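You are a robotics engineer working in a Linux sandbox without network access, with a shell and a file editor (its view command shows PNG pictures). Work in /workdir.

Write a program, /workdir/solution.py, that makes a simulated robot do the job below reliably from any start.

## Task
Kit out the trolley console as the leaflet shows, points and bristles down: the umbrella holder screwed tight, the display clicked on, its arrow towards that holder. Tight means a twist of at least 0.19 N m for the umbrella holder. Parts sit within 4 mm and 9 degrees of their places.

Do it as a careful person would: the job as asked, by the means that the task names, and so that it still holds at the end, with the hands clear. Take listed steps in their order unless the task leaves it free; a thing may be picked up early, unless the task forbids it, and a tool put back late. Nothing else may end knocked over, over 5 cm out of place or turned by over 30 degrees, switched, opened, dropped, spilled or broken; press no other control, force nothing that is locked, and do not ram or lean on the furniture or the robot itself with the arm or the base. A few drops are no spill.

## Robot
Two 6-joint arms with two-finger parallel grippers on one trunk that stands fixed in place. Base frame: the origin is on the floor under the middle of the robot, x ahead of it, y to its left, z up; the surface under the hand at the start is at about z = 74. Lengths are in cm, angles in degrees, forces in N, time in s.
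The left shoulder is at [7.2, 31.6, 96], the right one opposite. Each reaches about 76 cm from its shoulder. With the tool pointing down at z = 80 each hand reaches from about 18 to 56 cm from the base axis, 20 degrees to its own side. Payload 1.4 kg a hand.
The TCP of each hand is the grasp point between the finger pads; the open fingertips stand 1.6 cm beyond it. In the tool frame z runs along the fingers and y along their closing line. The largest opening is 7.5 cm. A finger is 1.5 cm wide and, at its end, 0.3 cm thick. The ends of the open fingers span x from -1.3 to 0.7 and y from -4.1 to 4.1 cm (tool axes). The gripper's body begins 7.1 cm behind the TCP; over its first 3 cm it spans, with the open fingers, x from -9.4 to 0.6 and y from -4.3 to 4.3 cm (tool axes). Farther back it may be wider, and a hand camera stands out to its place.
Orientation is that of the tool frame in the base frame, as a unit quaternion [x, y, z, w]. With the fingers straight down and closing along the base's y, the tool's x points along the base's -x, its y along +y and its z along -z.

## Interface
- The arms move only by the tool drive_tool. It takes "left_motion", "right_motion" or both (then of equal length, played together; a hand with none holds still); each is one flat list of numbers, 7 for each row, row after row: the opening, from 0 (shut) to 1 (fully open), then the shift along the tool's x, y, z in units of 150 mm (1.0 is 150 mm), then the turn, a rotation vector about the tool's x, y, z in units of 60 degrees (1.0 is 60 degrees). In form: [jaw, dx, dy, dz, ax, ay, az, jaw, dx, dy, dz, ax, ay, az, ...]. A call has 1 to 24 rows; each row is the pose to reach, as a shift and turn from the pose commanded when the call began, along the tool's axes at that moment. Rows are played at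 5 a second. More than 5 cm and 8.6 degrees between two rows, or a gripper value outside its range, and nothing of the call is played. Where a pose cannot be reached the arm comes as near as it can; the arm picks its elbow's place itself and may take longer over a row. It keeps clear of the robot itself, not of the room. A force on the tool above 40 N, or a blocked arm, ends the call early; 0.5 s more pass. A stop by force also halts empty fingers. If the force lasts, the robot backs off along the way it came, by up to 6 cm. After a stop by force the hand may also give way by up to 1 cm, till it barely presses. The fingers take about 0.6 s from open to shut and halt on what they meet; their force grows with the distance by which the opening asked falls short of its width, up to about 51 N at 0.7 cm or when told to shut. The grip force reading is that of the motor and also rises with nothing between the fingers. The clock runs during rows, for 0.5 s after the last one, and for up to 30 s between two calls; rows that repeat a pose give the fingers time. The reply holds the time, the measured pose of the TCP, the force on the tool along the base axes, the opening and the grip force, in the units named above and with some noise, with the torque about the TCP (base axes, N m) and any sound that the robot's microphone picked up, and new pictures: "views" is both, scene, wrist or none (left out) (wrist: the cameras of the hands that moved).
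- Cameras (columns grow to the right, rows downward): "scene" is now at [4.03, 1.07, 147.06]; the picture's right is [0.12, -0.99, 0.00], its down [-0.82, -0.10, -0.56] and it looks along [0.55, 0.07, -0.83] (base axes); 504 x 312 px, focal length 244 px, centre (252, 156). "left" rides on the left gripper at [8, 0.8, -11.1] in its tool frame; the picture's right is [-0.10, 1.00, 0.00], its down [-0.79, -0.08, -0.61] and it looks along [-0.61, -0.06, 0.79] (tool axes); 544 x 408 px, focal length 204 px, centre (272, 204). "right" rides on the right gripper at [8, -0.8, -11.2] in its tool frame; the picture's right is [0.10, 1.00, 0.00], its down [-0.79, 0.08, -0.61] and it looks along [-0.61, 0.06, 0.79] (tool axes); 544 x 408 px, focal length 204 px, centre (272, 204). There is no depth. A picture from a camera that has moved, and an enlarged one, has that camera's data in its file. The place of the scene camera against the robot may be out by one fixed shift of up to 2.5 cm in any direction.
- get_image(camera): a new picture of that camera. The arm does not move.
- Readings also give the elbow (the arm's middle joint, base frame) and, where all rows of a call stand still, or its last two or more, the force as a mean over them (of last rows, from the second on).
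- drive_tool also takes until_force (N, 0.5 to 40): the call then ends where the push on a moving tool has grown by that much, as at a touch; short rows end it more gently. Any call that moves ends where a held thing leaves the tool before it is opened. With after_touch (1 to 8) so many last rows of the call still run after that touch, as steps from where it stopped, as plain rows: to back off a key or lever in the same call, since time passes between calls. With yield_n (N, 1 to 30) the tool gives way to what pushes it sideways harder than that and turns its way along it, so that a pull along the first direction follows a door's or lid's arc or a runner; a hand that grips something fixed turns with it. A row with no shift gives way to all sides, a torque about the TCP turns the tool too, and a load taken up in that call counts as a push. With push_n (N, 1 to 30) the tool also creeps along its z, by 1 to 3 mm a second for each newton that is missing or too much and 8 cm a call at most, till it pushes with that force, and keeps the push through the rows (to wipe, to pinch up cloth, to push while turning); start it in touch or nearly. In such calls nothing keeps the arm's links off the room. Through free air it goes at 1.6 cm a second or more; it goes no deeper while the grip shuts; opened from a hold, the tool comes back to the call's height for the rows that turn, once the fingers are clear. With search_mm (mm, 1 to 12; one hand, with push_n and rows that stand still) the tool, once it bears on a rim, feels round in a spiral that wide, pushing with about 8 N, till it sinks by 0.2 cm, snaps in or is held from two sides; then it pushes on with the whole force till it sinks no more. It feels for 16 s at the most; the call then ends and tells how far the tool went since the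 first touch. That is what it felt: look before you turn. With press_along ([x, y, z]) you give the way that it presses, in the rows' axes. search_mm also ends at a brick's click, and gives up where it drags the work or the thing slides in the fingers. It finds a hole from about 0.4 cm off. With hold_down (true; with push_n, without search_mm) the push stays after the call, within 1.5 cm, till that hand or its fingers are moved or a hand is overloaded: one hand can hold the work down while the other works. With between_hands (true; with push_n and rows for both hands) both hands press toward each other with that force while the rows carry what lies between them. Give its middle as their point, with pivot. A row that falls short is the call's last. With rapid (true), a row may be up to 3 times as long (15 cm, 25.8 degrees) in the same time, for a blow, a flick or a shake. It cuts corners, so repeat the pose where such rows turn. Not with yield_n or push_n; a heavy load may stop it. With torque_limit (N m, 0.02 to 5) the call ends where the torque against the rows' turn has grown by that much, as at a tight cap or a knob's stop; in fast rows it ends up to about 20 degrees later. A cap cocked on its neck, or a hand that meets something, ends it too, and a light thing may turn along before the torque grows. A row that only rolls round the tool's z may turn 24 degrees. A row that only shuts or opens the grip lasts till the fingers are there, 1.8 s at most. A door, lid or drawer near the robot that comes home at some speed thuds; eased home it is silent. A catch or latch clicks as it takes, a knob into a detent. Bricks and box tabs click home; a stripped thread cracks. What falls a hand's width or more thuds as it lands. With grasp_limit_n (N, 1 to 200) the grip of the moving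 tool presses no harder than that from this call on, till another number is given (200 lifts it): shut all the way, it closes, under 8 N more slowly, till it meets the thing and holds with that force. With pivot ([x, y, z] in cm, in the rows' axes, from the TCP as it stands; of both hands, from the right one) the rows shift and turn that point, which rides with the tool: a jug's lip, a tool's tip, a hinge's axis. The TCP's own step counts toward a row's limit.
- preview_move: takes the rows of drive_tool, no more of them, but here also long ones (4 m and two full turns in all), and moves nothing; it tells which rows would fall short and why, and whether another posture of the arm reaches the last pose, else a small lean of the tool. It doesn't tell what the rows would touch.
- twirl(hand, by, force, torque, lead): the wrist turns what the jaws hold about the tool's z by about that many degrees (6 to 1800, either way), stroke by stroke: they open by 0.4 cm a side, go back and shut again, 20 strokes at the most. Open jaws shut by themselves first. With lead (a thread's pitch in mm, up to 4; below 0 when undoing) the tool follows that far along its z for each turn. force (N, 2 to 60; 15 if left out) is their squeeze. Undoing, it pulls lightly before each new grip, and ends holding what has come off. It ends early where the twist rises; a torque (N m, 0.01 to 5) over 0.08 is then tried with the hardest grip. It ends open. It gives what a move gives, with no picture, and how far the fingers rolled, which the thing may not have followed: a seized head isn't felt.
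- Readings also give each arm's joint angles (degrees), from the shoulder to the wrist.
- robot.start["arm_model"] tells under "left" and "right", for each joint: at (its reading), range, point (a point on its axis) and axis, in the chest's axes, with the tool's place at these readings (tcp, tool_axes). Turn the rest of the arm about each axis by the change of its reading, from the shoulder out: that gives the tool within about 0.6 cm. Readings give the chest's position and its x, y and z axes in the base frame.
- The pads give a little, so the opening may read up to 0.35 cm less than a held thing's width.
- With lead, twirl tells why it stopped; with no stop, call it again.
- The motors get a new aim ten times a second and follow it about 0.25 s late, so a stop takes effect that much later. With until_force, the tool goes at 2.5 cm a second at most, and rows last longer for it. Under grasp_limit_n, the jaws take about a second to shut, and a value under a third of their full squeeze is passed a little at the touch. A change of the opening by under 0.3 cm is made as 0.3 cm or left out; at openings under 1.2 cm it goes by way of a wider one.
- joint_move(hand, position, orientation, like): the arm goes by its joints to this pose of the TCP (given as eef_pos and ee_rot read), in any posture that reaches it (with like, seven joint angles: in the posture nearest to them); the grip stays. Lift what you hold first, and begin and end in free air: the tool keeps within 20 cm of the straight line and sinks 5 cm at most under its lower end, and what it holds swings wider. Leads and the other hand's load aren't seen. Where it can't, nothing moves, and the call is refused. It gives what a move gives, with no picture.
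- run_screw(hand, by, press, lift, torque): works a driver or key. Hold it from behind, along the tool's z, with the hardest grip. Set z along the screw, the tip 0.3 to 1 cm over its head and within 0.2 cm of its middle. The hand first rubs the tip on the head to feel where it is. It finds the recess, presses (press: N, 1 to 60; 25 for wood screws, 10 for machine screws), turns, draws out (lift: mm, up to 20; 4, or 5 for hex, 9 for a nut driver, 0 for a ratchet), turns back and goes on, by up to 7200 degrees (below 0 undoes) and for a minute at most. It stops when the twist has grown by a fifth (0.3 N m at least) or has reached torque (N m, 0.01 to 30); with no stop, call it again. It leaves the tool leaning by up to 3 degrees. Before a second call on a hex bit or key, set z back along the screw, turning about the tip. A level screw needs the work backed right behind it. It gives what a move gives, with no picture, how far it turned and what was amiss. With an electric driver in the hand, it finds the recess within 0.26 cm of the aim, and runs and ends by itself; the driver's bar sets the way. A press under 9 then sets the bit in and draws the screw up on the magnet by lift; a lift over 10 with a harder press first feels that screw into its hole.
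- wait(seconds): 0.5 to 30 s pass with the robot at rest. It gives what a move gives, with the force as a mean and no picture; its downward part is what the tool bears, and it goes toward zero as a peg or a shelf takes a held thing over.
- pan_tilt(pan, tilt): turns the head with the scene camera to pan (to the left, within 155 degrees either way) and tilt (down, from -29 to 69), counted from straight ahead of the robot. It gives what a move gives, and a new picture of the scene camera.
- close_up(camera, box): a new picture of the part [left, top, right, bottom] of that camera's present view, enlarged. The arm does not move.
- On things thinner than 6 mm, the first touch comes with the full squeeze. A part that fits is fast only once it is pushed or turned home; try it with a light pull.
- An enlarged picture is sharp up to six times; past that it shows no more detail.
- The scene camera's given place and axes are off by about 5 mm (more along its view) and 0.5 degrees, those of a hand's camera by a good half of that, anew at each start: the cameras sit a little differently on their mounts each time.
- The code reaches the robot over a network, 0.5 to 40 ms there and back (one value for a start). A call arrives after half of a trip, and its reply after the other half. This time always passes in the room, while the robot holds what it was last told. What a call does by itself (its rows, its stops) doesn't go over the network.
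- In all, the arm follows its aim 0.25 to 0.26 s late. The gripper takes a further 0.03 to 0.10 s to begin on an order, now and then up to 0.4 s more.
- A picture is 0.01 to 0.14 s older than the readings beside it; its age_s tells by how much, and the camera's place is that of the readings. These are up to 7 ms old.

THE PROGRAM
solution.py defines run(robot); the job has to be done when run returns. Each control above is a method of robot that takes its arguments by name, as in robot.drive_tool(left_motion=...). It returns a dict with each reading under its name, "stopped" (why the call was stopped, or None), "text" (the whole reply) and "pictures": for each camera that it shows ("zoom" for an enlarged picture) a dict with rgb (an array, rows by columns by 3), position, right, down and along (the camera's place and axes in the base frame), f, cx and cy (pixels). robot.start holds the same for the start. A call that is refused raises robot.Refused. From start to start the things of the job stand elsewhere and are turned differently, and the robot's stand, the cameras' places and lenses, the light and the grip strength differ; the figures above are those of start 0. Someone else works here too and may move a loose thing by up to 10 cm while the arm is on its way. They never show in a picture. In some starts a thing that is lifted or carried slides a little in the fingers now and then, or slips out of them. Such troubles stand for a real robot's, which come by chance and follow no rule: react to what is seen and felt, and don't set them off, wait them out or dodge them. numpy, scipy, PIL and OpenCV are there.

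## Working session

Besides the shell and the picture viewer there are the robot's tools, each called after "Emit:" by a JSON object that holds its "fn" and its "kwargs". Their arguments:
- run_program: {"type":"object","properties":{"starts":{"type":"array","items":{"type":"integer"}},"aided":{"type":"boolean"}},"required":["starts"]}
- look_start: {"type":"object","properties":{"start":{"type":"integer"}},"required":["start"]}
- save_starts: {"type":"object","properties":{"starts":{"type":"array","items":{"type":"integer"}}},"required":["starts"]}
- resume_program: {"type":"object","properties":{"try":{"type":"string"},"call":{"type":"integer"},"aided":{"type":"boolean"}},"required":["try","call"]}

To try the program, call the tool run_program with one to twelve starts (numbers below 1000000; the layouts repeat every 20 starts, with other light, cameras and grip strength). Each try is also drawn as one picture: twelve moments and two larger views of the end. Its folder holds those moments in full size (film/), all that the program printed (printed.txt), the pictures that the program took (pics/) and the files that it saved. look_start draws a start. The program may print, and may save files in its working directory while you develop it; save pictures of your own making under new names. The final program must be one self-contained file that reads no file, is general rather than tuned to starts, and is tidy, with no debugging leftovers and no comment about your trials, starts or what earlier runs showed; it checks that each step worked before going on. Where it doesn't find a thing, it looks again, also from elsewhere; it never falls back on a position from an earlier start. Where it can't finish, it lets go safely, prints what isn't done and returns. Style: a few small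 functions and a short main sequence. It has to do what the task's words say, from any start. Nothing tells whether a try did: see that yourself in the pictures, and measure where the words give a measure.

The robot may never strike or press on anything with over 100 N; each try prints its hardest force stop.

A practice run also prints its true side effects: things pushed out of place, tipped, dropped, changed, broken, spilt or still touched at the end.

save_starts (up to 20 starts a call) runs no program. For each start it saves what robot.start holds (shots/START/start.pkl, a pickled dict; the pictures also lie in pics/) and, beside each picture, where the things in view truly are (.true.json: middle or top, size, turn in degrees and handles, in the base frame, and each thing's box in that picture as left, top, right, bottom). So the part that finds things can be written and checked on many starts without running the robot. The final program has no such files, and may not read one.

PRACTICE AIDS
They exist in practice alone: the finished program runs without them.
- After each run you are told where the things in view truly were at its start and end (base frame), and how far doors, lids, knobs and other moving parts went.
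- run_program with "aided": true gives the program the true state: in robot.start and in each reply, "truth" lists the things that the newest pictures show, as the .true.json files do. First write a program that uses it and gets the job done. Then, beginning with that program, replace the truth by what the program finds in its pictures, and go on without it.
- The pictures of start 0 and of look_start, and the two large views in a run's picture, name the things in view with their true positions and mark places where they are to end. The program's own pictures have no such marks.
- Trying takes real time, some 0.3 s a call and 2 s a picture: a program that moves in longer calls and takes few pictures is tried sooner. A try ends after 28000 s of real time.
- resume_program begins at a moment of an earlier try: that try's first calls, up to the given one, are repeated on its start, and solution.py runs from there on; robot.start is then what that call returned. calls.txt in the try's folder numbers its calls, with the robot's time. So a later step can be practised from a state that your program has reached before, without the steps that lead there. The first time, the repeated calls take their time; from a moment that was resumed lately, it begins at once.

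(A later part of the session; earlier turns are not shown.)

```bash
cd /workdir; cat > mont.py <<'E'
import pickle, numpy as np, json
from PIL import Image
for part in range(2):
    ims=[]
    for s in range(part*10,part*10+10):
        st=pickle.load(open(f'shots/{s}/start.pkl','rb'))
        ims.append(st['pictures']['scene']['rgb'])
    ims+= [ims[0]*0]*2
    Image.fromarray(np.vstack([np.hstack(ims[i*3:i*3+3]) for i in range(4)])).save(f'pics/m{part}.png')
for s in range(20):
    st=pickle.load(open(f'shots/{s}/start.pkl','rb'))
    th={}
    for c in ('scene','left','right'):
        for t in json.load(open(f'shots/{s}/pics/000_{c}.true.json'))['things']:
            th[(t['name'],tuple(t.get('centre',t.get('top',[]))))]=t
    print('==',s,st['left_eef_pos'],st['right_eef_pos'],st['chest position'],st['head pan, tilt'],st['pictures']['scene']['position'],st['pictures']['scene']['f'],st['pictures']['left']['f'])
    for k,t in sorted(th.items()):
        if s<3 or 'tee' not in k[0] and 'ball' not in k[0] and 'chip' not in k[0]: print('   ',{a:b for a,b in t.items() if a!='box'})
E
python3 mont.py
```

```text
== 0 [18.27, 52.82, 97.03] [27.27, -1.88, 99.81] [0.01, 0.0, 95.99] [7.1, 56.0] [  4.03   1.07 147.06] 244.5 204.4
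    {'name': 'groove cleaner', 'centre': [42.2, -24.5, 78.9], 'size': [1.8, 1.8, 9.1], 'yaw': -62.0, 'tilt': 0, 'foot_top_z': [74.4, 83.5]}
    {'name': 'long tee', 'centre': [36.4, 42.4, 77.9], 'size': [1.1, 1.1, 7.0], 'yaw': -76.0, 'tilt': 0, 'foot_top_z': [74.4, 81.4]}
    {'name': 'long tee', 'centre': [38.5, 33.9, 77.9], 'size': [1.1, 1.1, 7.0], 'yaw': -76.0, 'tilt': 0, 'foot_top_z': [74.4, 81.4]}
    {'name': 'long tee', 'centre': [39.5, 29.6, 77.9], 'size': [1.1, 1.1, 7.0], 'yaw': -76.0, 'tilt': 0, 'foot_top_z': [74.4, 81.4]}
    {'name': 'long tee', 'centre': [41.8, 39.2, 77.9], 'size': [1.1, 1.1, 7.0], 'yaw': -76.0, 'tilt': 0, 'foot_top_z': [74.4, 81.4]}
    {'name': 'marker chip', 'centre': [46.6, 42.9, 76.4], 'size': [4.0, 4.0, 0.3], 'yaw': -76.0, 'tilt': 90, 'foot_top_z': [74.3, 78.5]}
    {'name': 'marker chip', 'centre': [48.7, 34.1, 76.4], 'size': [4.0, 4.0, 0.3], 'yaw': -76.0, 'tilt': 90, 'foot_top_z': [74.3, 78.5]}
    {'name': 'marker pen', 'centre': [43.9, 30.7, 79.2], 'size': [1.4, 1.4, 9.6], 'yaw': -76.0, 'tilt': 0, 'foot_top_z': [74.4, 84.0]}
    {'name': 'match ball', 'centre': [52.8, 46.1, 78.0], 'size': [4.3, 4.3, 4.3], 'yaw': -116.0, 'tilt': 36, 'foot_top_z': [74.5, 81.5]}
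    {'name': 'match ball', 'centre': [54.3, 40.0, 78.0], 'size': [4.3, 4.3, 4.3], 'yaw': -66.0, 'tilt': 62, 'foot_top_z': [74.5, 81.5]}
    {'name': 'match ball', 'centre': [55.8, 34.0, 78.0], 'size': [4.3, 4.3, 4.3], 'yaw': -166.0, 'tilt': 20, 'foot_top_z': [75.3, 80.7]}
    {'name': 'pitch fork', 'centre': [39.9, -20.0, 78.2], 'size': [2.2, 0.9, 7.6], 'yaw': -62.0, 'tilt': 1, 'foot_top_z': [74.4, 82.0]}
    {'name': 'score pencil', 'centre': [42.8, 35.0, 78.9], 'size': [0.7, 0.7, 8.9], 'yaw': -76.0, 'tilt': 2, 'foot_top_z': [74.4, 83.3]}
    {'name': 'short tee', 'centre': [37.4, 38.2, 77.1], 'size': [1.1, 1.1, 5.4], 'yaw': -76.0, 'tilt': 0, 'foot_top_z': [74.4, 79.8]}
    {'name': 'short tee', 'centre': [40.8, 43.5, 77.1], 'size': [1.1, 1.1, 5.4], 'yaw': -76.0, 'tilt': 0, 'foot_top_z': [74.4, 79.8]}
    {'name': 'trolley console', 'centre': [54.5, 10.0, 76.4], 'size': [27.0, 17.6, 4.9], 'yaw': -90.0, 'tilt': 0, 'foot_top_z': [74.0, 78.9]}
== 1 [21.27, 51.01, 96.94] [26.99, -3.5, 97.04] [0.02, -0.01, 95.99] [-0.8, 59.1] [ 3.6200e+00 -1.2000e-01  1.4661e+02] 235.5 204.4
    {'name': 'groove cleaner', 'centre': [45.7, -27.3, 78.9], 'size': [1.8, 1.8, 9.1], 'yaw': -88.0, 'tilt': 0, 'foot_top_z': [74.4, 83.5]}
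    {'name': 'long tee', 'centre': [44.5, 27.0, 77.9], 'size': [1.1, 1.1, 7.0], 'yaw': -93.0, 'tilt': 0, 'foot_top_z': [74.4, 81.4]}
    {'name': 'long tee', 'centre': [44.7, 31.4, 77.9], 'size': [1.1, 1.1, 7.0], 'yaw': -93.0, 'tilt': 0, 'foot_top_z': [74.4, 81.4]}
    {'name': 'long tee', 'centre': [45.1, 40.2, 77.9], 'size': [1.1, 1.1, 7.0], 'yaw': -93.0, 'tilt': 0, 'foot_top_z': [74.4, 81.4]}
    {'name': 'long tee', 'centre': [49.4, 35.6, 77.9], 'size': [1.1, 1.1, 7.0], 'yaw': -93.0, 'tilt': 0, 'foot_top_z': [74.4, 81.4]}
    {'name': 'marker chip', 'centre': [54.6, 28.7, 76.4], 'size': [4.0, 4.0, 0.3], 'yaw': -93.0, 'tilt': 90, 'foot_top_z': [74.3, 78.5]}
    {'name': 'marker chip', 'centre': [55.0, 37.7, 76.4], 'size': [4.0, 4.0, 0.3], 'yaw': -93.0, 'tilt': 90, 'foot_top_z': [74.3, 78.5]}
    {'name': 'marker pen', 'centre': [49.0, 26.8, 79.2], 'size': [1.4, 1.4, 9.6], 'yaw': -93.0, 'tilt': 0, 'foot_top_z': [74.4, 84.0]}
    {'name': 'match ball', 'centre': [61.3, 26.7, 78.0], 'size': [4.3, 4.3, 4.3], 'yaw': 177.0, 'tilt': 20, 'foot_top_z': [75.3, 80.7]}
    {'name': 'match ball', 'centre': [61.6, 32.9, 78.0], 'size': [4.3, 4.3, 4.3], 'yaw': -83.0, 'tilt': 62, 'foot_top_z': [74.5, 81.5]}
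    {'name': 'match ball', 'centre': [61.9, 39.1, 78.0], 'size': [4.3, 4.3, 4.3], 'yaw': -133.0, 'tilt': 36, 'foot_top_z': [74.5, 81.5]}
    {'name': 'pitch fork', 'centre': [45.6, -22.3, 78.2], 'size': [2.2, 0.9, 7.6], 'yaw': -88.0, 'tilt': 1, 'foot_top_z': [74.4, 82.0]}
    {'name': 'score pencil', 'centre': [49.2, 31.3, 78.9], 'size': [0.7, 0.7, 8.9], 'yaw': -93.0, 'tilt': 2, 'foot_top_z': [74.4, 83.3]}
    {'name': 'short tee', 'centre': [44.9, 35.8, 77.1], 'size': [1.1, 1.1, 5.4], 'yaw': -93.0, 'tilt': 0, 'foot_top_z': [74.4, 79.8]}
    {'name': 'short tee', 'centre': [49.6, 40.0, 77.1], 'size': [1.1, 1.1, 5.4], 'yaw': -93.0, 'tilt': 0, 'foot_top_z': [74.4, 79.8]}
    {'name': 'trolley console', 'centre': [59.0, 1.9, 76.4], 'size': [27.0, 17.6, 4.9], 'yaw': -156.0, 'tilt': 0, 'foot_top_z': [74.0, 78.9]}
== 2 [33.23, 21.56, 96.98] [27.02, -2.97, 97.03] [-0.0, -0.0, 96.01] [0.3, 58.2] [3.7700e+00 4.0000e-02 1.4674e+02] 186.6 204.4
    {'name': 'groove cleaner', 'centre': [36.6, -24.6, 78.9], 'size': [1.8, 1.8, 9.1], 'yaw': -113.0, 'tilt': 0, 'foot_top_z': [74.4, 83.5]}
    {'name': 'long tee', 'centre': [32.4, 20.8, 77.9], 'size': [1.1, 1.1, 7.0], 'yaw': -94.0, 'tilt': 0, 'foot_top_z': [74.4, 81.4]}
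    {'name': 'long tee', 'centre': [32.7, 25.2, 77.9], 'size': [1.1, 1.1, 7.0], 'yaw': -94.0, 'tilt': 0, 'foot_top_z': [74.4, 81.4]}
    {'name': 'long tee', 'centre': [33.4, 33.9, 77.9], 'size': [1.1, 1.1, 7.0], 'yaw': -94.0, 'tilt': 0, 'foot_top_z': [74.4, 81.4]}
    {'name': 'long tee', 'centre': [37.5, 29.2, 77.9], 'size': [1.1, 1.1, 7.0], 'yaw': -94.0, 'tilt': 0, 'foot_top_z': [74.4, 81.4]}
    {'name': 'marker chip', 'centre': [42.5, 22.2, 76.4], 'size': [4.0, 4.0, 0.3], 'yaw': -94.0, 'tilt': 90, 'foot_top_z': [74.3, 78.5]}
    {'name': 'marker chip', 'centre': [43.2, 31.2, 76.4], 'size': [4.0, 4.0, 0.3], 'yaw': -94.0, 'tilt': 90, 'foot_top_z': [74.3, 78.5]}
    {'name': 'marker pen', 'centre': [36.9, 20.4, 79.2], 'size': [1.4, 1.4, 9.6], 'yaw': -94.0, 'tilt': 0, 'foot_top_z': [74.4, 84.0]}
    {'name': 'match ball', 'centre': [49.2, 19.9, 78.0], 'size': [4.3, 4.3, 4.3], 'yaw': 176.0, 'tilt': 20, 'foot_top_z': [75.3, 80.7]}
    {'name': 'match ball', 'centre': [49.6, 26.1, 78.0], 'size': [4.3, 4.3, 4.3], 'yaw': -84.0, 'tilt': 62, 'foot_top_z': [74.5, 81.5]}
    {'name': 'match ball', 'centre': [50.1, 32.3, 78.0], 'size': [4.3, 4.3, 4.3], 'yaw': -134.0, 'tilt': 36, 'foot_top_z': [74.5, 81.5]}
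    {'name': 'pitch fork', 'centre': [38.6, -20.1, 78.2], 'size': [2.2, 0.9, 7.6], 'yaw': -113.0, 'tilt': 1, 'foot_top_z': [74.4, 82.0]}
    {'name': 'score pencil', 'centre': [37.1, 24.9, 78.9], 'size': [0.7, 0.7, 8.9], 'yaw': -94.0, 'tilt': 2, 'foot_top_z': [74.4, 83.3]}
    {'name': 'short tee', 'centre': [33.0, 29.6, 77.1], 'size': [1.1, 1.1, 5.4], 'yaw': -94.0, 'tilt': 0, 'foot_top_z': [74.4, 79.8]}
    {'name': 'short tee', 'centre': [37.9, 33.6, 77.1], 'size': [1.1, 1.1, 5.4], 'yaw': -94.0, 'tilt': 0, 'foot_top_z': [74.4, 79.8]}
    {'name': 'trolley console', 'centre': [44.1, 1.9, 76.4], 'size': [27.0, 17.6, 4.9], 'yaw': 9.0, 'tilt': 0, 'foot_top_z': [74.0, 78.9]}
== 3 [25.14, 47.27, 99.75] [32.26, -9.05, 97.02] [0.0, 0.01, 96.0] [-15.6, 59.7] [  3.25  -2.19 146.53] 236.3 204.4
    {'name': 'groove cleaner', 'centre': [48.1, -36.9, 78.9], 'size': [1.8, 1.8, 9.1], 'yaw': -81.0, 'tilt': 0, 'foot_top_z': [74.4, 83.5]}
    {'name': 'marker pen', 'centre': [48.8, 13.4, 79.2], 'size': [1.4, 1.4, 9.6], 'yaw': -98.0, 'tilt': 0, 'foot_top_z': [74.4, 84.0]}
    {'name': 'pitch fork', 'centre': [47.4, -31.9, 78.2], 'size': [2.2, 0.9, 7.6], 'yaw': -81.0, 'tilt': 1, 'foot_top_z': [74.4, 82.0]}
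    {'name': 'score pencil', 'centre': [49.3, 17.9, 78.9], 'size': [0.7, 0.7, 8.9], 'yaw': -98.0, 'tilt': 2, 'foot_top_z': [74.4, 83.3]}
    {'name': 'trolley console', 'centre': [64.1, -7.3, 76.4], 'size': [27.0, 17.6, 4.9], 'yaw': -162.0, 'tilt': 0, 'foot_top_z': [74.0, 78.9]}
== 4 [24.55, 48.01, 96.94] [32.17, -9.01, 97.04] [0.01, -0.02, 95.98] [-12.0, 63.1] [  2.82  -1.58 146.06] 259.1 204.4
    {'name': 'groove cleaner', 'centre': [38.3, -30.4, 78.9], 'size': [1.8, 1.8, 9.1], 'yaw': -89.0, 'tilt': 0, 'foot_top_z': [74.4, 83.5]}
    {'name': 'marker pen', 'centre': [52.5, 14.0, 79.2], 'size': [1.4, 1.4, 9.6], 'yaw': -88.0, 'tilt': 0, 'foot_top_z': [74.4, 84.0]}
    {'name': 'pitch fork', 'centre': [38.3, -25.4, 78.2], 'size': [2.2, 0.9, 7.6], 'yaw': -89.0, 'tilt': 1, 'foot_top_z': [74.4, 82.0]}
    {'name': 'score pencil', 'centre': [52.2, 18.5, 78.9], 'size': [0.7, 0.7, 8.9], 'yaw': -88.0, 'tilt': 2, 'foot_top_z': [74.4, 83.3]}
    {'name': 'trolley console', 'centre': [60.4, -5.0, 76.4], 'size': [27.0, 17.6, 4.9], 'yaw': -166.0, 'tilt': 0, 'foot_top_z': [74.0, 78.9]}
== 5 [24.26, 48.17, 97.01] [26.52, -6.58, 96.98] [0.01, -0.01, 96.0] [-4.3, 52.5] [  4.58  -0.69 147.62] 228.3 204.4
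    {'name': 'groove cleaner', 'centre': [37.3, -26.6, 78.9], 'size': [1.8, 1.8, 9.1], 'yaw': -103.0, 'tilt': 0, 'foot_top_z': [74.4, 83.5]}
    {'name': 'laser finder', 'centre': [49.4, -25.7, 81.5], 'size': [7.2, 3.8, 10.2], 'yaw': -103.0, 'tilt': 0, 'foot_top_z': [76.4, 86.6]}
    {'name': 'marker pen', 'centre': [50.6, 14.0, 79.2], 'size': [1.4, 1.4, 9.6], 'yaw': -97.0, 'tilt': 0, 'foot_top_z': [74.4, 84.0]}
    {'name': 'pitch fork', 'centre': [38.5, -21.8, 78.2], 'size': [2.2, 0.9, 7.6], 'yaw': -103.0, 'tilt': 1, 'foot_top_z': [74.4, 82.0]}
    {'name': 'score card', 'centre': [54.6, -34.8, 79.9], 'size': [10.0, 0.2, 11.0], 'yaw': -103.0, 'tilt': 1, 'foot_top_z': [74.4, 85.4]}
    {'name': 'score pencil', 'centre': [51.1, 18.4, 78.9], 'size': [0.7, 0.7, 8.9], 'yaw': -97.0, 'tilt': 2, 'foot_top_z': [74.4, 83.3]}
    {'name': 'trolley console', 'centre': [52.0, -3.8, 76.4], 'size': [27.0, 17.6, 4.9], 'yaw': -5.0, 'tilt': 0, 'foot_top_z': [74.0, 78.9]}
== 6 [22.81, 50.12, 96.97] [26.78, -5.73, 96.98] [-0.0, -0.01, 95.99] [-1.3, 59.2] [  3.62  -0.18 146.6 ] 204.7 204.4
    {'name': 'distance display', 'centre': [53.7, -35.2, 77.2], 'size': [4.4, 4.4, 1.7], 'yaw': -108.0, 'tilt': 0, 'foot_top_z': [76.4, 78.1]}
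    {'name': 'groove cleaner', 'centre': [54.6, -29.2, 78.9], 'size': [1.8, 1.8, 9.1], 'yaw': -108.0, 'tilt': 0, 'foot_top_z': [74.4, 83.5]}
    {'name': 'laser finder', 'centre': [66.8, -29.2, 81.5], 'size': [7.2, 3.8, 10.2], 'yaw': -108.0, 'tilt': 0, 'foot_top_z': [76.4, 86.6]}
    {'name': 'marker pen', 'centre': [43.3, 25.9, 79.2], 'size': [1.4, 1.4, 9.6], 'yaw': -123.0, 'tilt': 0, 'foot_top_z': [74.4, 84.0]}
    {'name': 'score card', 'centre': [71.2, -38.7, 79.9], 'size': [10.0, 0.2, 11.0], 'yaw': -108.0, 'tilt': 1, 'foot_top_z': [74.4, 85.4]}
    {'name': 'score pencil', 'centre': [45.7, 29.8, 78.9], 'size': [0.7, 0.7, 8.9], 'yaw': -123.0, 'tilt': 2, 'foot_top_z': [74.4, 83.3]}
    {'name': 'trolley console', 'centre': [64.2, -3.8, 76.4], 'size': [27.0, 17.6, 4.9], 'yaw': 95.0, 'tilt': 0, 'foot_top_z': [74.0, 78.9]}
== 7 [33.93, 20.34, 96.98] [27.28, -44.41, 99.92] [-0.0, 0.01, 96.0] [-3.6, 55.1] [  4.22  -0.55 147.21] 223.9 204.4
    {'name': 'groove cleaner', 'centre': [51.8, -34.2, 78.9], 'size': [1.8, 1.8, 9.1], 'yaw': -115.0, 'tilt': 0, 'foot_top_z': [74.4, 83.5]}
    {'name': 'marker pen', 'centre': [44.6, 16.6, 79.2], 'size': [1.4, 1.4, 9.6], 'yaw': -90.0, 'tilt': 0, 'foot_top_z': [74.4, 84.0]}
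    {'name': 'pitch fork', 'centre': [54.0, -29.7, 78.2], 'size': [2.2, 0.9, 7.6], 'yaw': -115.0, 'tilt': 1, 'foot_top_z': [74.4, 82.0]}
    {'name': 'score pencil', 'centre': [44.6, 21.1, 78.9], 'size': [0.7, 0.7, 8.9], 'yaw': -90.0, 'tilt': 2, 'foot_top_z': [74.4, 83.3]}
    {'name': 'trolley console', 'centre': [60.7, -6.4, 76.4], 'size': [27.0, 17.6, 4.9], 'yaw': 104.0, 'tilt': 0, 'foot_top_z': [74.0, 78.9]}
== 8 [31.54, 23.66, 102.07] [27.0, -4.28, 99.31] [0.02, -0.01, 96.0] [-11.8, 50.4] [  4.69  -1.94 147.96] 198.5 204.4
    {'name': 'groove cleaner', 'centre': [37.0, -30.3, 78.9], 'size': [1.8, 1.8, 9.1], 'yaw': -67.0, 'tilt': 0, 'foot_top_z': [74.4, 83.5]}
    {'name': 'marker pen', 'centre': [43.2, 25.1, 79.2], 'size': [1.4, 1.4, 9.6], 'yaw': -91.0, 'tilt': 0, 'foot_top_z': [74.4, 84.0]}
    {'name': 'pitch fork', 'centre': [35.1, -25.7, 78.2], 'size': [2.2, 0.9, 7.6], 'yaw': -67.0, 'tilt': 1, 'foot_top_z': [74.4, 82.0]}
    {'name': 'score pencil', 'centre': [43.2, 29.6, 78.9], 'size': [0.7, 0.7, 8.9], 'yaw': -91.0, 'tilt': 2, 'foot_top_z': [74.4, 83.3]}
    {'name': 'trolley console', 'centre': [52.7, 2.4, 76.4], 'size': [27.0, 17.6, 4.9], 'yaw': -87.0, 'tilt': 0, 'foot_top_z': [74.0, 78.9]}
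== 9 [22.37, 50.12, 96.86] [26.44, -7.24, 99.74] [0.01, -0.01, 95.99] [3.1, 55.9] [  4.11   0.46 147.09] 216.3 204.4
    {'name': 'groove cleaner', 'centre': [41.6, -34.9, 78.9], 'size': [1.8, 1.8, 9.1], 'yaw': -73.0, 'tilt': 0, 'foot_top_z': [74.4, 83.5]}
    {'name': 'laser finder', 'centre': [51.6, -28.0, 81.5], 'size': [7.2, 3.8, 10.2], 'yaw': -73.0, 'tilt': 0, 'foot_top_z': [76.4, 86.6]}
    {'name': 'marker pen', 'centre': [48.6, 25.4, 79.2], 'size': [1.4, 1.4, 9.6], 'yaw': -119.0, 'tilt': 0, 'foot_top_z': [74.4, 84.0]}
    {'name': 'pitch fork', 'centre': [40.2, -30.1, 78.2], 'size': [2.2, 0.9, 7.6], 'yaw': -73.0, 'tilt': 1, 'foot_top_z': [74.4, 82.0]}
    {'name': 'score card', 'centre': [60.6, -33.2, 79.9], 'size': [10.0, 0.2, 11.0], 'yaw': -73.0, 'tilt': 1, 'foot_top_z': [74.4, 85.4]}
    {'name': 'score pencil', 'centre': [50.7, 29.3, 78.9], 'size': [0.7, 0.7, 8.9], 'yaw': -119.0, 'tilt': 2, 'foot_top_z': [74.4, 83.3]}
    {'name': 'trolley console', 'centre': [60.2, -2.2, 76.4], 'size': [27.0, 17.6, 4.9], 'yaw': 90.0, 'tilt': 0, 'foot_top_z': [74.0, 78.9]}
== 10 [22.87, 49.46, 102.85] [28.77, -42.55, 96.95] [0.0, -0.01, 96.01] [9.4, 50.8] [  4.7    1.54 147.89] 247.4 204.4
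    {'name': 'groove cleaner', 'centre': [52.2, -33.1, 78.9], 'size': [1.8, 1.8, 9.1], 'yaw': -80.0, 'tilt': 0, 'foot_top_z': [74.4, 83.5]}
    {'name': 'laser finder', 'centre': [63.0, -27.4, 81.5], 'size': [7.2, 3.8, 10.2], 'yaw': -80.0, 'tilt': 0, 'foot_top_z': [76.4, 86.6]}
    {'name': 'marker pen', 'centre': [52.4, 21.7, 79.2], 'size': [1.4, 1.4, 9.6], 'yaw': -70.0, 'tilt': 0, 'foot_top_z': [74.4, 84.0]}
    {'name': 'pitch fork', 'centre': [51.4, -28.2, 78.2], 'size': [2.2, 0.9, 7.6], 'yaw': -80.0, 'tilt': 1, 'foot_top_z': [74.4, 82.0]}
    {'name': 'score card', 'centre': [71.4, -33.7, 79.9], 'size': [10.0, 0.2, 11.0], 'yaw': -80.0, 'tilt': 1, 'foot_top_z': [74.4, 85.4]}
    {'name': 'score pencil', 'centre': [50.8, 25.9, 78.9], 'size': [0.7, 0.7, 8.9], 'yaw': -70.0, 'tilt': 2, 'foot_top_z': [74.4, 83.3]}
    {'name': 'trolley console', 'centre': [58.0, -0.3, 76.4], 'size': [27.0, 17.6, 4.9], 'yaw': 158.0, 'tilt': 0, 'foot_top_z': [74.0, 78.9]}
== 11 [18.64, 52.68, 103.41] [27.22, -2.06, 97.05] [-0.0, 0.01, 96.01] [7.2, 44.9] [  5.49   1.27 148.91] 196.0 204.4
    {'name': 'groove cleaner', 'centre': [55.2, -21.2, 78.9], 'size': [1.8, 1.8, 9.1], 'yaw': -86.0, 'tilt': 0, 'foot_top_z': [74.4, 83.5]}
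    {'name': 'marker pen', 'centre': [48.7, 32.5, 79.2], 'size': [1.4, 1.4, 9.6], 'yaw': -85.0, 'tilt': 0, 'foot_top_z': [74.4, 84.0]}
    {'name': 'pitch fork', 'centre': [54.9, -16.2, 78.2], 'size': [2.2, 0.9, 7.6], 'yaw': -86.0, 'tilt': 1, 'foot_top_z': [74.4, 82.0]}
    {'name': 'score pencil', 'centre': [48.2, 37.0, 78.9], 'size': [0.7, 0.7, 8.9], 'yaw': -85.0, 'tilt': 2, 'foot_top_z': [74.4, 83.3]}
    {'name': 'trolley console', 'centre': [54.4, 10.5, 76.4], 'size': [27.0, 17.6, 4.9], 'yaw': 52.0, 'tilt': 0, 'foot_top_z': [74.0, 78.9]}
== 12 [27.24, 44.78, 96.9] [24.81, -47.67, 96.89] [-0.01, 0.0, 95.99] [-1.1, 57.8] [  3.84  -0.16 146.8 ] 235.7 204.4
    {'name': 'groove cleaner', 'centre': [49.6, -42.9, 78.9], 'size': [1.8, 1.8, 9.1], 'yaw': -86.0, 'tilt': 0, 'foot_top_z': [74.4, 83.5]}
    {'name': 'marker pen', 'centre': [53.2, 9.4, 79.2], 'size': [1.4, 1.4, 9.6], 'yaw': -62.0, 'tilt': 0, 'foot_top_z': [74.4, 84.0]}
    {'name': 'pitch fork', 'centre': [49.3, -37.9, 78.2], 'size': [2.2, 0.9, 7.6], 'yaw': -86.0, 'tilt': 1, 'foot_top_z': [74.4, 82.0]}
    {'name': 'score pencil', 'centre': [51.0, 13.3, 78.9], 'size': [0.7, 0.7, 8.9], 'yaw': -62.0, 'tilt': 2, 'foot_top_z': [74.4, 83.3]}
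    {'name': 'trolley console', 'centre': [52.1, -15.9, 76.4], 'size': [27.0, 17.6, 4.9], 'yaw': -150.0, 'tilt': 0, 'foot_top_z': [74.0, 78.9]}
== 13 [22.44, 50.03, 96.97] [28.8, -41.74, 96.83] [-0.0, -0.0, 95.99] [-8.3, 54.2] [  4.27  -1.3  147.35] 192.9 204.4
    {'name': 'distance display', 'centre': [39.8, -39.2, 77.2], 'size': [4.4, 4.4, 1.7], 'yaw': -76.0, 'tilt': 0, 'foot_top_z': [76.4, 78.1]}
    {'name': 'gear block', 'centre': [46.0, -31.9, 75.2], 'size': [19.0, 24.0, 2.4], 'yaw': -76.0, 'tilt': 0, 'foot_top_z': [74.0, 76.4]}
    {'name': 'groove cleaner', 'centre': [37.3, -33.6, 78.9], 'size': [1.8, 1.8, 9.1], 'yaw': -76.0, 'tilt': 0, 'foot_top_z': [74.4, 83.5]}
    {'name': 'laser finder', 'centre': [47.7, -27.1, 81.5], 'size': [7.2, 3.8, 10.2], 'yaw': -76.0, 'tilt': 0, 'foot_top_z': [76.4, 86.6]}
    {'name': 'marker pen', 'centre': [44.9, 20.8, 79.2], 'size': [1.4, 1.4, 9.6], 'yaw': -96.0, 'tilt': 0, 'foot_top_z': [74.4, 84.0]}
    {'name': 'pitch fork', 'centre': [36.2, -28.8, 78.2], 'size': [2.2, 0.9, 7.6], 'yaw': -76.0, 'tilt': 1, 'foot_top_z': [74.4, 82.0]}
    {'name': 'score card', 'centre': [56.5, -32.8, 79.9], 'size': [10.0, 0.2, 11.0], 'yaw': -76.0, 'tilt': 1, 'foot_top_z': [74.4, 85.4]}
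    {'name': 'trolley console', 'centre': [51.5, -0.7, 76.4], 'size': [27.0, 17.6, 4.9], 'yaw': 40.0, 'tilt': 0, 'foot_top_z': [74.0, 78.9]}
    {'name': 'umbrella holder', 'centre': [46.9, -37.4, 81.1], 'size': [3.8, 3.8, 9.5], 'yaw': -76.0, 'tilt': 0, 'foot_top_z': [76.4, 85.9]}
== 14 [27.41, 44.53, 96.99] [29.9, -14.85, 101.49] [-0.0, -0.01, 96.0] [-14.4, 61.6] [  2.99  -1.94 146.26] 246.5 204.4
    {'name': 'groove cleaner', 'centre': [35.9, -42.9, 78.9], 'size': [1.8, 1.8, 9.1], 'yaw': -94.0, 'tilt': 0, 'foot_top_z': [74.4, 83.5]}
    {'name': 'marker pen', 'centre': [45.5, 9.7, 79.2], 'size': [1.4, 1.4, 9.6], 'yaw': -116.0, 'tilt': 0, 'foot_top_z': [74.4, 84.0]}
    {'name': 'pitch fork', 'centre': [36.3, -38.0, 78.2], 'size': [2.2, 0.9, 7.6], 'yaw': -94.0, 'tilt': 1, 'foot_top_z': [74.4, 82.0]}
    {'name': 'score pencil', 'centre': [47.3, 13.8, 78.9], 'size': [0.7, 0.7, 8.9], 'yaw': -116.0, 'tilt': 2, 'foot_top_z': [74.4, 83.3]}
    {'name': 'trolley console', 'centre': [49.6, -18.5, 76.4], 'size': [27.0, 17.6, 4.9], 'yaw': -169.0, 'tilt': 0, 'foot_top_z': [74.0, 78.9]}
== 15 [35.82, 25.02, 96.98] [27.01, -4.52, 99.01] [0.01, 0.0, 96.01] [-8.1, 47.1] [  5.2   -1.4  148.52] 217.5 204.4
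    {'name': 'groove cleaner', 'centre': [53.1, -31.0, 78.9], 'size': [1.8, 1.8, 9.1], 'yaw': -89.0, 'tilt': 0, 'foot_top_z': [74.4, 83.5]}
    {'name': 'marker pen', 'centre': [51.6, 20.3, 79.2], 'size': [1.4, 1.4, 9.6], 'yaw': -86.0, 'tilt': 0, 'foot_top_z': [74.4, 84.0]}
    {'name': 'pitch fork', 'centre': [53.1, -26.0, 78.2], 'size': [2.2, 0.9, 7.6], 'yaw': -89.0, 'tilt': 1, 'foot_top_z': [74.4, 82.0]}
    {'name': 'score pencil', 'centre': [51.3, 24.8, 78.9], 'size': [0.7, 0.7, 8.9], 'yaw': -86.0, 'tilt': 2, 'foot_top_z': [74.4, 83.3]}
    {'name': 'trolley console', 'centre': [65.5, -4.0, 76.4], 'size': [27.0, 17.6, 4.9], 'yaw': -20.0, 'tilt': 0, 'foot_top_z': [74.0, 78.9]}
== 16 [19.93, 52.09, 97.01] [30.2, -39.0, 96.86] [-0.0, -0.01, 96.0] [-7.7, 59.7] [  3.47  -1.1  146.52] 188.3 204.4
    {'name': 'distance display', 'centre': [46.4, -27.9, 77.2], 'size': [4.4, 4.4, 1.7], 'yaw': -96.0, 'tilt': 0, 'foot_top_z': [76.4, 78.1]}
    {'name': 'gear block', 'centre': [54.7, -23.2, 75.2], 'size': [19.0, 24.0, 2.4], 'yaw': -96.0, 'tilt': 0, 'foot_top_z': [74.0, 76.4]}
    {'name': 'groove cleaner', 'centre': [46.0, -21.8, 78.9], 'size': [1.8, 1.8, 9.1], 'yaw': -96.0, 'tilt': 0, 'foot_top_z': [74.4, 83.5]}
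    {'name': 'laser finder', 'centre': [58.0, -19.4, 81.5], 'size': [7.2, 3.8, 10.2], 'yaw': -96.0, 'tilt': 0, 'foot_top_z': [76.4, 86.6]}
    {'name': 'marker pen', 'centre': [51.9, 31.3, 79.2], 'size': [1.4, 1.4, 9.6], 'yaw': -56.0, 'tilt': 0, 'foot_top_z': [74.4, 84.0]}
    {'name': 'pitch fork', 'centre': [46.7, -16.8, 78.2], 'size': [2.2, 0.9, 7.6], 'yaw': -96.0, 'tilt': 1, 'foot_top_z': [74.4, 82.0]}
    {'name': 'score card', 'centre': [64.2, -27.8, 79.9], 'size': [10.0, 0.2, 11.0], 'yaw': -96.0, 'tilt': 1, 'foot_top_z': [74.4, 85.4]}
    {'name': 'trolley console', 'centre': [50.7, 3.9, 76.4], 'size': [27.0, 17.6, 4.9], 'yaw': 89.0, 'tilt': 0, 'foot_top_z': [74.0, 78.9]}
    {'name': 'umbrella holder', 'centre': [53.6, -28.7, 81.1], 'size': [3.8, 3.8, 9.5], 'yaw': -96.0, 'tilt': 0, 'foot_top_z': [76.4, 85.9]}
== 17 [28.32, 17.62, 101.48] [26.88, -5.28, 96.98] [-0.01, 0.02, 96.0] [-10.3, 61.5] [  3.13  -1.4  146.28] 214.0 204.4
    {'name': 'groove cleaner', 'centre': [34.6, -31.2, 78.9], 'size': [1.8, 1.8, 9.1], 'yaw': -111.0, 'tilt': 0, 'foot_top_z': [74.4, 83.5]}
    {'name': 'marker pen', 'centre': [35.4, 15.9, 79.2], 'size': [1.4, 1.4, 9.6], 'yaw': -89.0, 'tilt': 0, 'foot_top_z': [74.4, 84.0]}
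    {'name': 'pitch fork', 'centre': [36.5, -26.5, 78.2], 'size': [2.2, 0.9, 7.6], 'yaw': -111.0, 'tilt': 1, 'foot_top_z': [74.4, 82.0]}
    {'name': 'score pencil', 'centre': [35.2, 20.4, 78.9], 'size': [0.7, 0.7, 8.9], 'yaw': -89.0, 'tilt': 2, 'foot_top_z': [74.4, 83.3]}
    {'name': 'trolley console', 'centre': [49.5, 0.1, 76.4], 'size': [27.0, 17.6, 4.9], 'yaw': 0.0, 'tilt': 0, 'foot_top_z': [74.0, 78.9]}
== 18 [32.67, 22.31, 99.17] [26.93, -4.92, 96.99] [0.02, 0.01, 96.01] [-1.9, 55.1] [  4.23  -0.3  147.21] 245.0 204.4
    {'name': 'groove cleaner', 'centre': [40.1, -33.6, 78.9], 'size': [1.8, 1.8, 9.1], 'yaw': -78.0, 'tilt': 0, 'foot_top_z': [74.4, 83.5]}
    {'name': 'marker pen', 'centre': [48.2, 22.7, 79.2], 'size': [1.4, 1.4, 9.6], 'yaw': -106.0, 'tilt': 0, 'foot_top_z': [74.4, 84.0]}
    {'name': 'pitch fork', 'centre': [39.2, -28.7, 78.2], 'size': [2.2, 0.9, 7.6], 'yaw': -78.0, 'tilt': 1, 'foot_top_z': [74.4, 82.0]}
    {'name': 'score pencil', 'centre': [49.3, 27.0, 78.9], 'size': [0.7, 0.7, 8.9], 'yaw': -106.0, 'tilt': 2, 'foot_top_z': [74.4, 83.3]}
    {'name': 'trolley console', 'centre': [54.2, -0.9, 76.4], 'size': [27.0, 17.6, 4.9], 'yaw': 80.0, 'tilt': 0, 'foot_top_z': [74.0, 78.9]}
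== 19 [23.78, 49.03, 97.02] [31.43, -11.25, 97.02] [-0.0, -0.02, 96.01] [1.4, 54.0] [  4.39   0.22 147.39] 219.9 204.4
    {'name': 'groove cleaner', 'centre': [48.4, -31.1, 78.9], 'size': [1.8, 1.8, 9.1], 'yaw': -96.0, 'tilt': 0, 'foot_top_z': [74.4, 83.5]}
    {'name': 'laser finder', 'centre': [60.4, -28.6, 81.5], 'size': [7.2, 3.8, 10.2], 'yaw': -96.0, 'tilt': 0, 'foot_top_z': [76.4, 86.6]}
    {'name': 'marker pen', 'centre': [47.6, 20.1, 79.2], 'size': [1.4, 1.4, 9.6], 'yaw': -103.0, 'tilt': 0, 'foot_top_z': [74.4, 84.0]}
    {'name': 'score pencil', 'centre': [48.5, 24.5, 78.9], 'size': [0.7, 0.7, 8.9], 'yaw': -103.0, 'tilt': 2, 'foot_top_z': [74.4, 83.3]}
    {'name': 'trolley console', 'centre': [57.4, -6.3, 76.4], 'size': [27.0, 17.6, 4.9], 'yaw': -168.0, 'tilt': 0, 'foot_top_z': [74.0, 78.9]}
```

View /workdir/pics/m0.png

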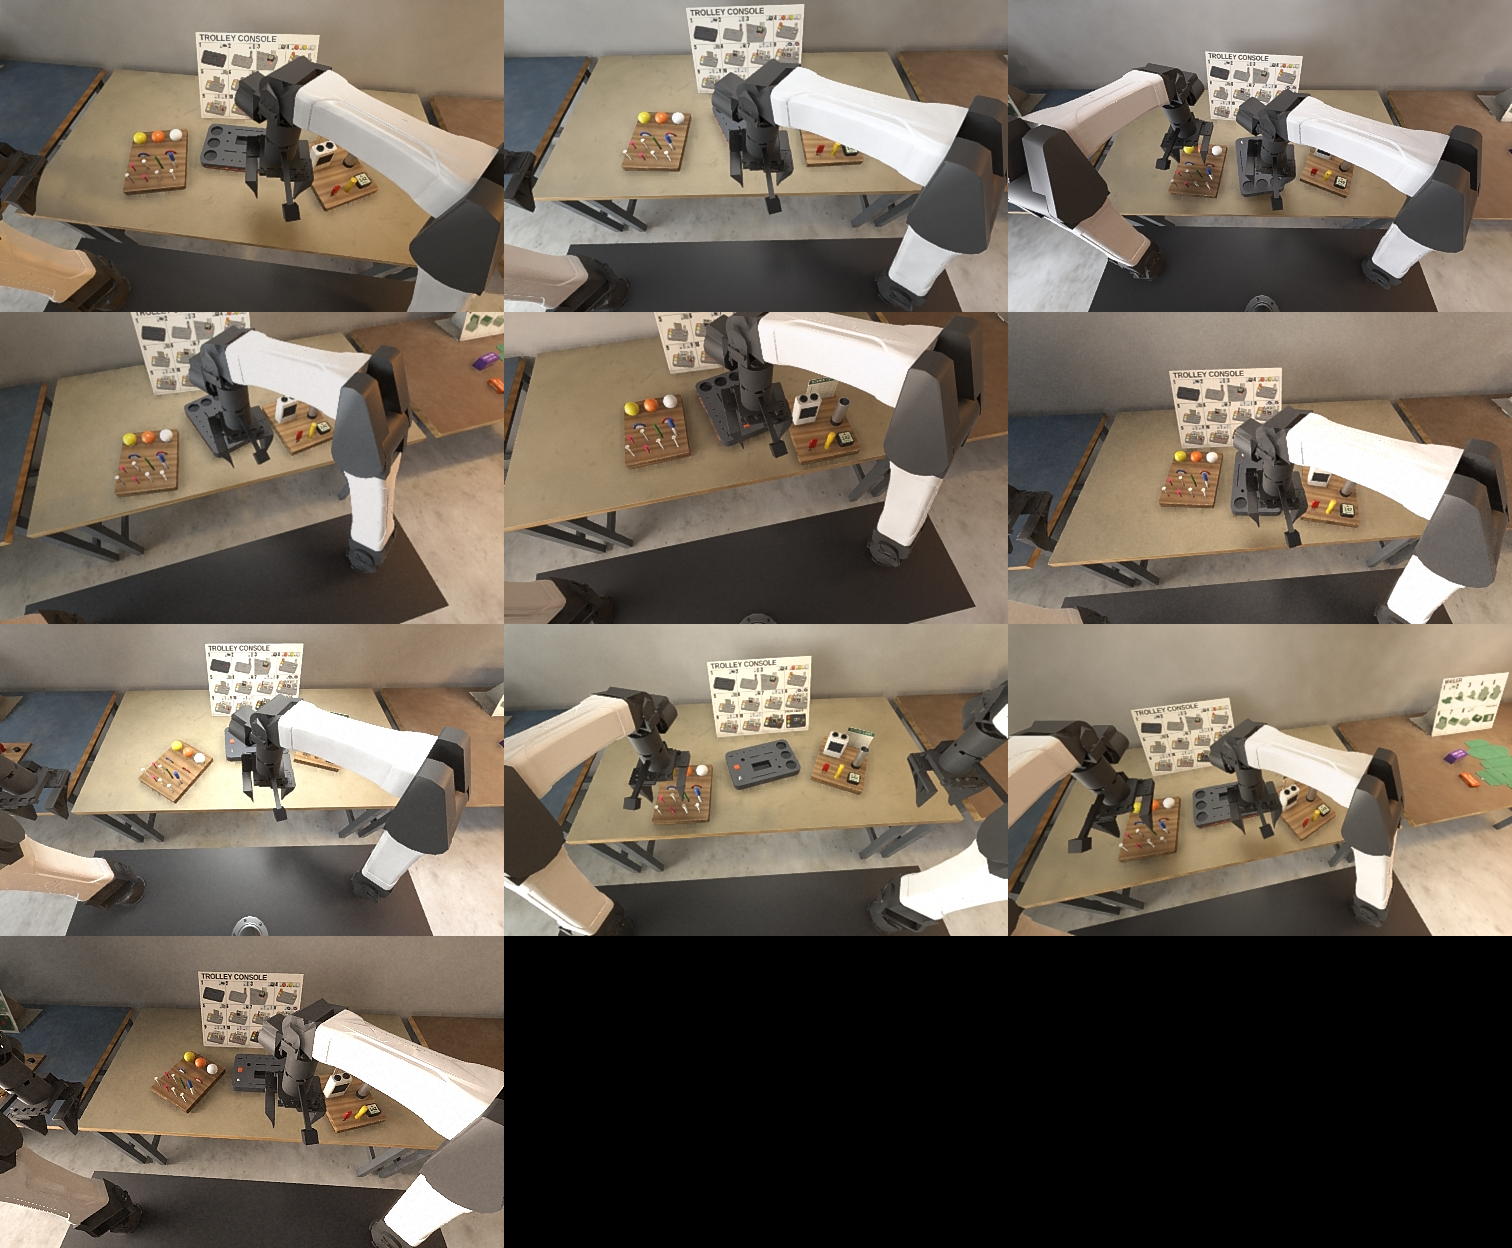

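View /workdir/pics/m1.png

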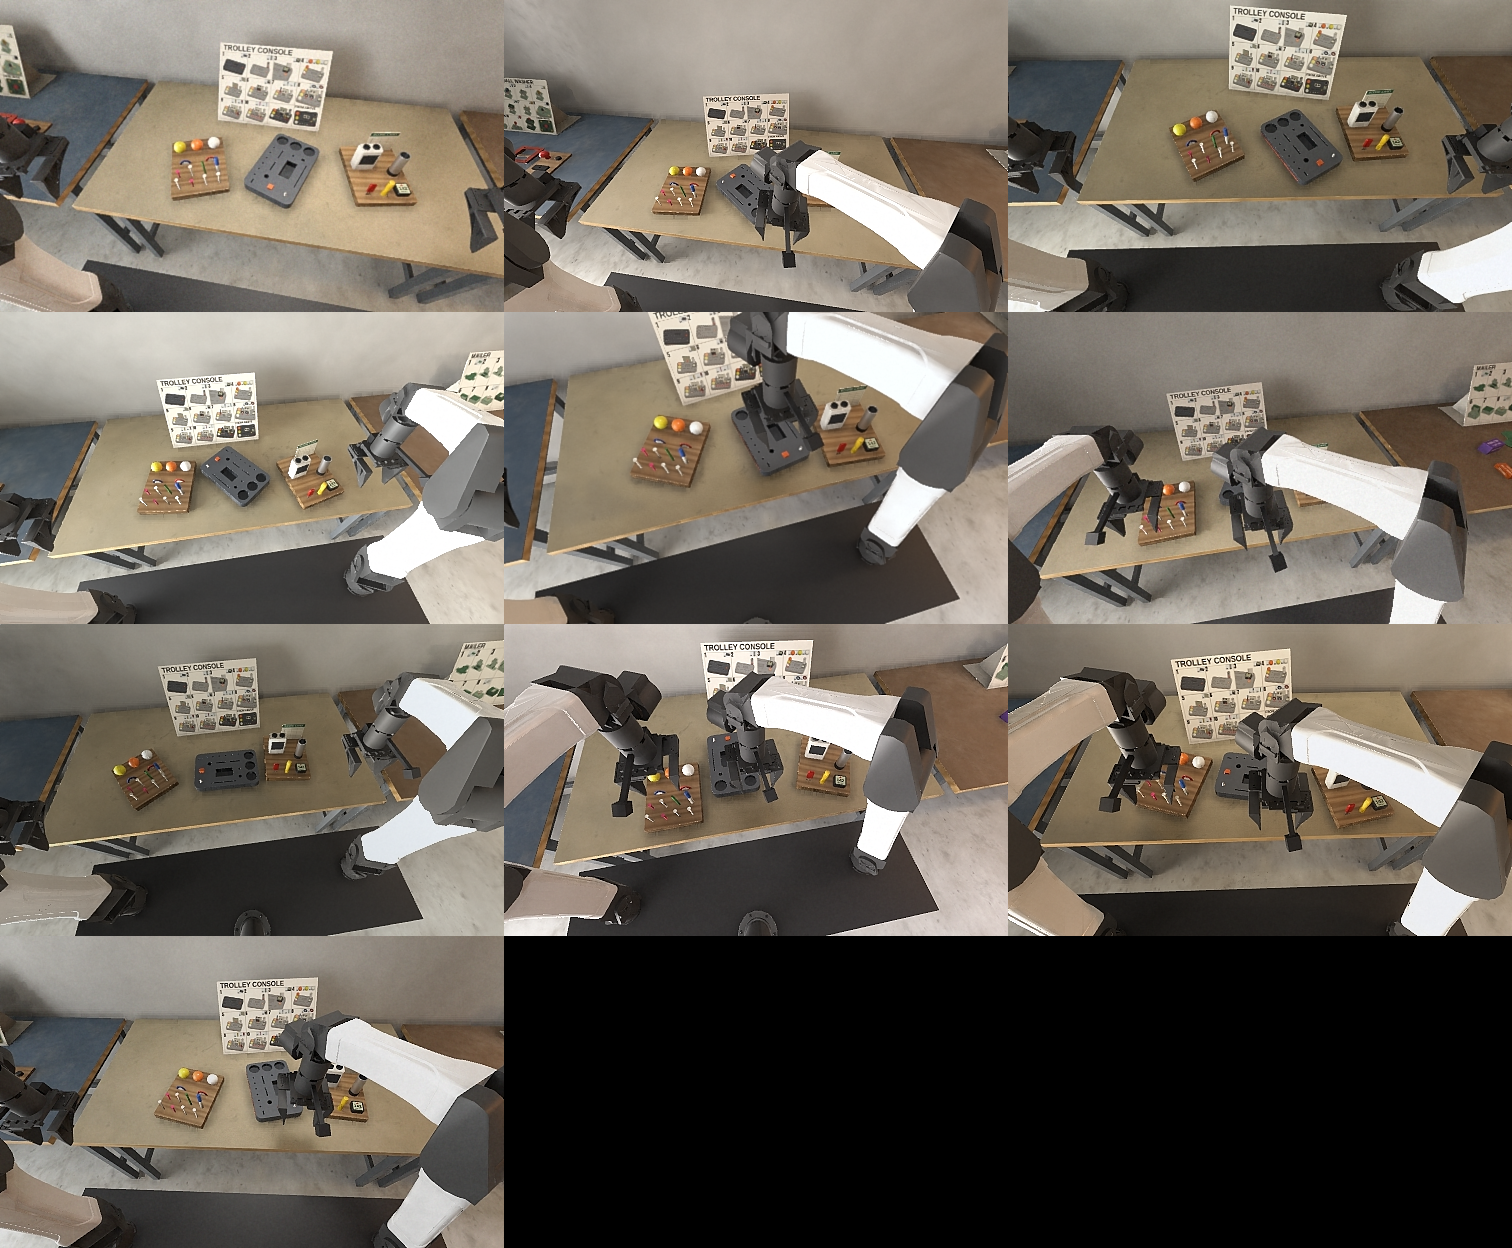

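```bash
cd /workdir; cat > solution.py <<'E'
import numpy as np, pickle, json
def run(robot):
    print(json.dumps(robot.start.get('truth')))
    for box in ([214,38,338,136],[220,50,280,90],[270,50,334,92],[217,75,277,110],[268,78,332,112],[216,95,276,130],[266,98,328,134],[292,104,322,128],
                [245,128,325,212],[165,132,235,204],[335,125,420,210]):
        r=robot.close_up(camera='scene',box=box)
        p=r['pictures']['zoom']
        print(box,{a:(b if a!='rgb' else b.shape) for a,b in p.items()}, r.get('clock'))
        print(r['text'])
        print(json.dumps(r.get('truth')))
E
```

```text
(no output)
```

Emit:
{"fn": "run_program", "kwargs": {"starts": [10], "aided": true}}

```text
start 10: the program ran to its end; ended at 0 s after 11 calls; force stops 0; side effects: none; picture: runs/002_start10/film.png
truly, at the start (base frame, cm): trolley console middle [58.0, -0.3, 76.4], turned 158.0 degrees; match ball middle [63.8, 26.2, 78.0], turned -160.0 degrees; match ball middle [59.7, 37.8, 78.0], turned -110.0 degrees; match ball middle [61.8, 32.0, 78.0], turned -60.0 degrees; long tee middle [43.7, 32.6, 77.9], turned -70.0 degrees; long tee middle [46.7, 24.3, 77.9], turned -70.0 degrees; long tee middle [48.1, 20.1, 77.9], turned -70.0 degrees; short tee middle [45.2, 28.4, 77.1], turned -70.0 degrees; score pencil middle [50.8, 25.9, 78.9], turned -70.0 degrees; marker pen middle [52.4, 21.7, 79.2], turned -70.0 degrees; marker chip middle [56.8, 25.5, 76.4], turned -70.0 degrees; marker chip middle [53.8, 34.0, 76.4], turned -70.0 degrees; pitch fork middle [51.4, -28.2, 78.2], turned -80.0 degrees; groove cleaner middle [52.2, -33.1, 78.9], turned -80.0 degrees; laser finder middle [63.0, -27.4, 81.5], turned -80.0 degrees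; score card middle [71.4, -33.7, 79.9], turned -80.0 degrees
truly, at the end (base frame, cm): trolley console middle [58.0, -0.3, 76.4], turned 158.0 degrees; match ball middle [63.8, 26.2, 78.0], turned -160.0 degrees; match ball middle [59.7, 37.8, 78.0], turned -110.0 degrees; match ball middle [61.8, 32.0, 78.0], turned -60.0 degrees; long tee middle [43.7, 32.6, 77.9], turned -70.0 degrees; long tee middle [46.7, 24.3, 77.9], turned -70.0 degrees; long tee middle [48.1, 20.1, 77.9], turned -70.0 degrees; short tee middle [45.2, 28.4, 77.1], turned -70.0 degrees; score pencil middle [50.8, 25.9, 78.9], turned -70.0 degrees; marker pen middle [52.4, 21.7, 79.2], turned -70.0 degrees; marker chip middle [56.8, 25.5, 76.4], turned -70.0 degrees; marker chip middle [53.8, 34.0, 76.4], turned -70.0 degrees; pitch fork middle [51.4, -28.2, 78.2], turned -80.0 degrees; groove cleaner middle [52.2, -33.1, 78.9], turned -80.0 degrees; laser finder middle [63.0, -27.4, 81.5], turned -80.0 degrees; score card middle [71.4, -33.7, 79.9], turned -80.0 degrees
: 0, "foot_top_z": [74.4, 83.5]}]
[335, 125, 420, 210] {'position': array([  4.7 ,   1.54, 147.89]), 'right': array([ 0.1631, -0.9866,  0.    ]), 'down': array([-0.7647, -0.1264, -0.6319]), 'along': array([ 0.6234,  0.103 , -0.7751]), 'f': 908.2, 'cx': -208.7, 'cy': 113.8, 'age_s': 0.036, 'rgb': (312, 504, 3)} None
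3.67 times; it has an f, cx and cy of its own
[{"name": "trolley console", "centre": [58.0, -0.3, 76.4], "size": [27.0, 17.6, 4.9], "yaw": 158.0, "tilt": 0, "foot_top_z": [74.0, 78.9]}, {"name": "match ball", "centre": [63.8, 26.2, 78.0], "size": [4.3, 4.3, 4.3], "yaw": -160.0, "tilt": 20, "foot_top_z": [75.3, 80.7]}, {"name": "match ball", "centre": [59.7, 37.8, 78.0], "size": [4.3, 4.3, 4.3], "yaw": -110.0, "tilt": 36, "foot_top_z": [74.5, 81.5]}, {"name": "match ball", "centre": [61.8, 32.0, 78.0], "size": [4.3, 4.3, 4.3], "yaw": -60.0, "tilt": 62, "foot_top_z": [74.5, 81.5]}, {"name": "long tee", "centre": [43.7, 32.6, 77.9], "size": [1.1, 1.1, 7.0], "yaw": -70.0, "tilt": 0, "foot_top_z": [74.4, 81.4]}, {"name": "long tee", "centre": [46.7, 24.3, 77.9], "size": [1.1, 1.1, 7.0], "yaw": -70.0, "tilt": 0, "foot_top_z": [74.4, 81.4]}, {"name": "long tee", "centre": [48.1, 20.1, 77.9], "size": [1.1, 1.1, 7.0], "yaw": -70.0, "tilt": 0, "foot_top_z": [74.4, 81.4]}, {"name": "short tee", "centre": [45.2, 28.4, 77.1], "size": [1.1, 1.1, 5.4], "yaw": -70.0, "tilt": 0, "foot_top_z": [74.4, 79.8]}, {"name": "score pencil", "centre": [50.8, 25.9, 78.9], "size": [0.7, 0.7, 8.9], "yaw": -70.0, "tilt": 2, "foot_top_z": [74.4, 83.3]}, {"name": "marker pen", "centre": [52.4, 21.7, 79.2], "size": [1.4, 1.4, 9.6], "yaw": -70.0, "tilt": 0, "foot_top_z": [74.4, 84.0]}, {"name": "marker chip", "centre": [56.8, 25.5, 76.4], "size": [4.0, 4.0, 0.3], "yaw": -70.0, "tilt": 90, "foot_top_z": [74.3, 78.5]}, {"name": "marker chip", "centre": [53.8, 34.0, 76.4], "size": [4.0, 4.0, 0.3], "yaw": -70.0, "tilt": 90, "foot_top_z": [74.3, 78.5]}, {"name": "pitch fork", "centre": [51.4, -28.2, 78.2], "size": [2.2, 0.9, 7.6], "yaw": -80.0, "tilt": 1, "foot_top_z": [74.4, 82.0]}, {"name": "groove cleaner",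 "centre": [52.2, -33.1, 78.9], "size": [1.8, 1.8, 9.1], "yaw": -80.0, "tilt": 0, "foot_top_z": [74.4, 83.5]}, {"name": "laser finder", "centre": [63.0, -27.4, 81.5], "size": [7.2, 3.8, 10.2], "yaw": -80.0, "tilt": 0, "foot_top_z": [76.4, 86.6]}, {"name": "score card", "centre": [71.4, -33.7, 79.9], "size": [10.0, 0.2, 11.0], "yaw": -80.0, "tilt": 1, "foot_top_z": [74.4, 85.4]}]
```

```bash
cd /workdir; ls runs/002_start10 runs/002_start10/pics; cat > mm.py <<'E'
import sys, numpy as np
from PIL import Image
def mont(files,out,cols=3,scale=1):
    ims=[Image.open(f).convert('RGB') if isinstance(f,str) else Image.fromarray(f) for f in files]
    ims=[i.resize((int(i.width*scale),int(i.height*scale)),Image.LANCZOS) for i in ims]
    w=max(i.width for i in ims);h=max(i.height for i in ims)
    rows=(len(ims)+cols-1)//cols
    M=Image.new('RGB',(w*min(cols,len(ims)),h*rows))
    for k,i in enumerate(ims): M.paste(i,((k%cols)*w,(k//cols)*h))
    M.save(out)
if __name__=='__main__':
    mont(sys.argv[4:],sys.argv[1],int(sys.argv[2]),float(sys.argv[3]))
E
cd runs/002_start10/pics; python3 ../../../mm.py /workdir/pics/a.png 2 1.6 00[2-8]*zoom*.png 001*zoom*.png;  python3 ../../../mm.py /workdir/pics/b.png 2 1.8 009*zoom*.png 01*zoom*.png
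```

```text
runs/002_start10:
calls.txt
film
film.png
pics
printed.txt
solution.py

runs/002_start10/pics:
000_left.json
000_left.png
000_right.json
000_right.png
000_scene.json
000_scene.png
001_zoom.json
001_zoom.png
002_zoom.json
002_zoom.png
003_zoom.json
003_zoom.png
004_zoom.json
004_zoom.png
005_zoom.json
005_zoom.png
006_zoom.json
006_zoom.png
007_zoom.json
007_zoom.png
008_zoom.json
008_zoom.png
009_zoom.json
009_zoom.png
010_zoom.json
010_zoom.png
011_zoom.json
011_zoom.png
```

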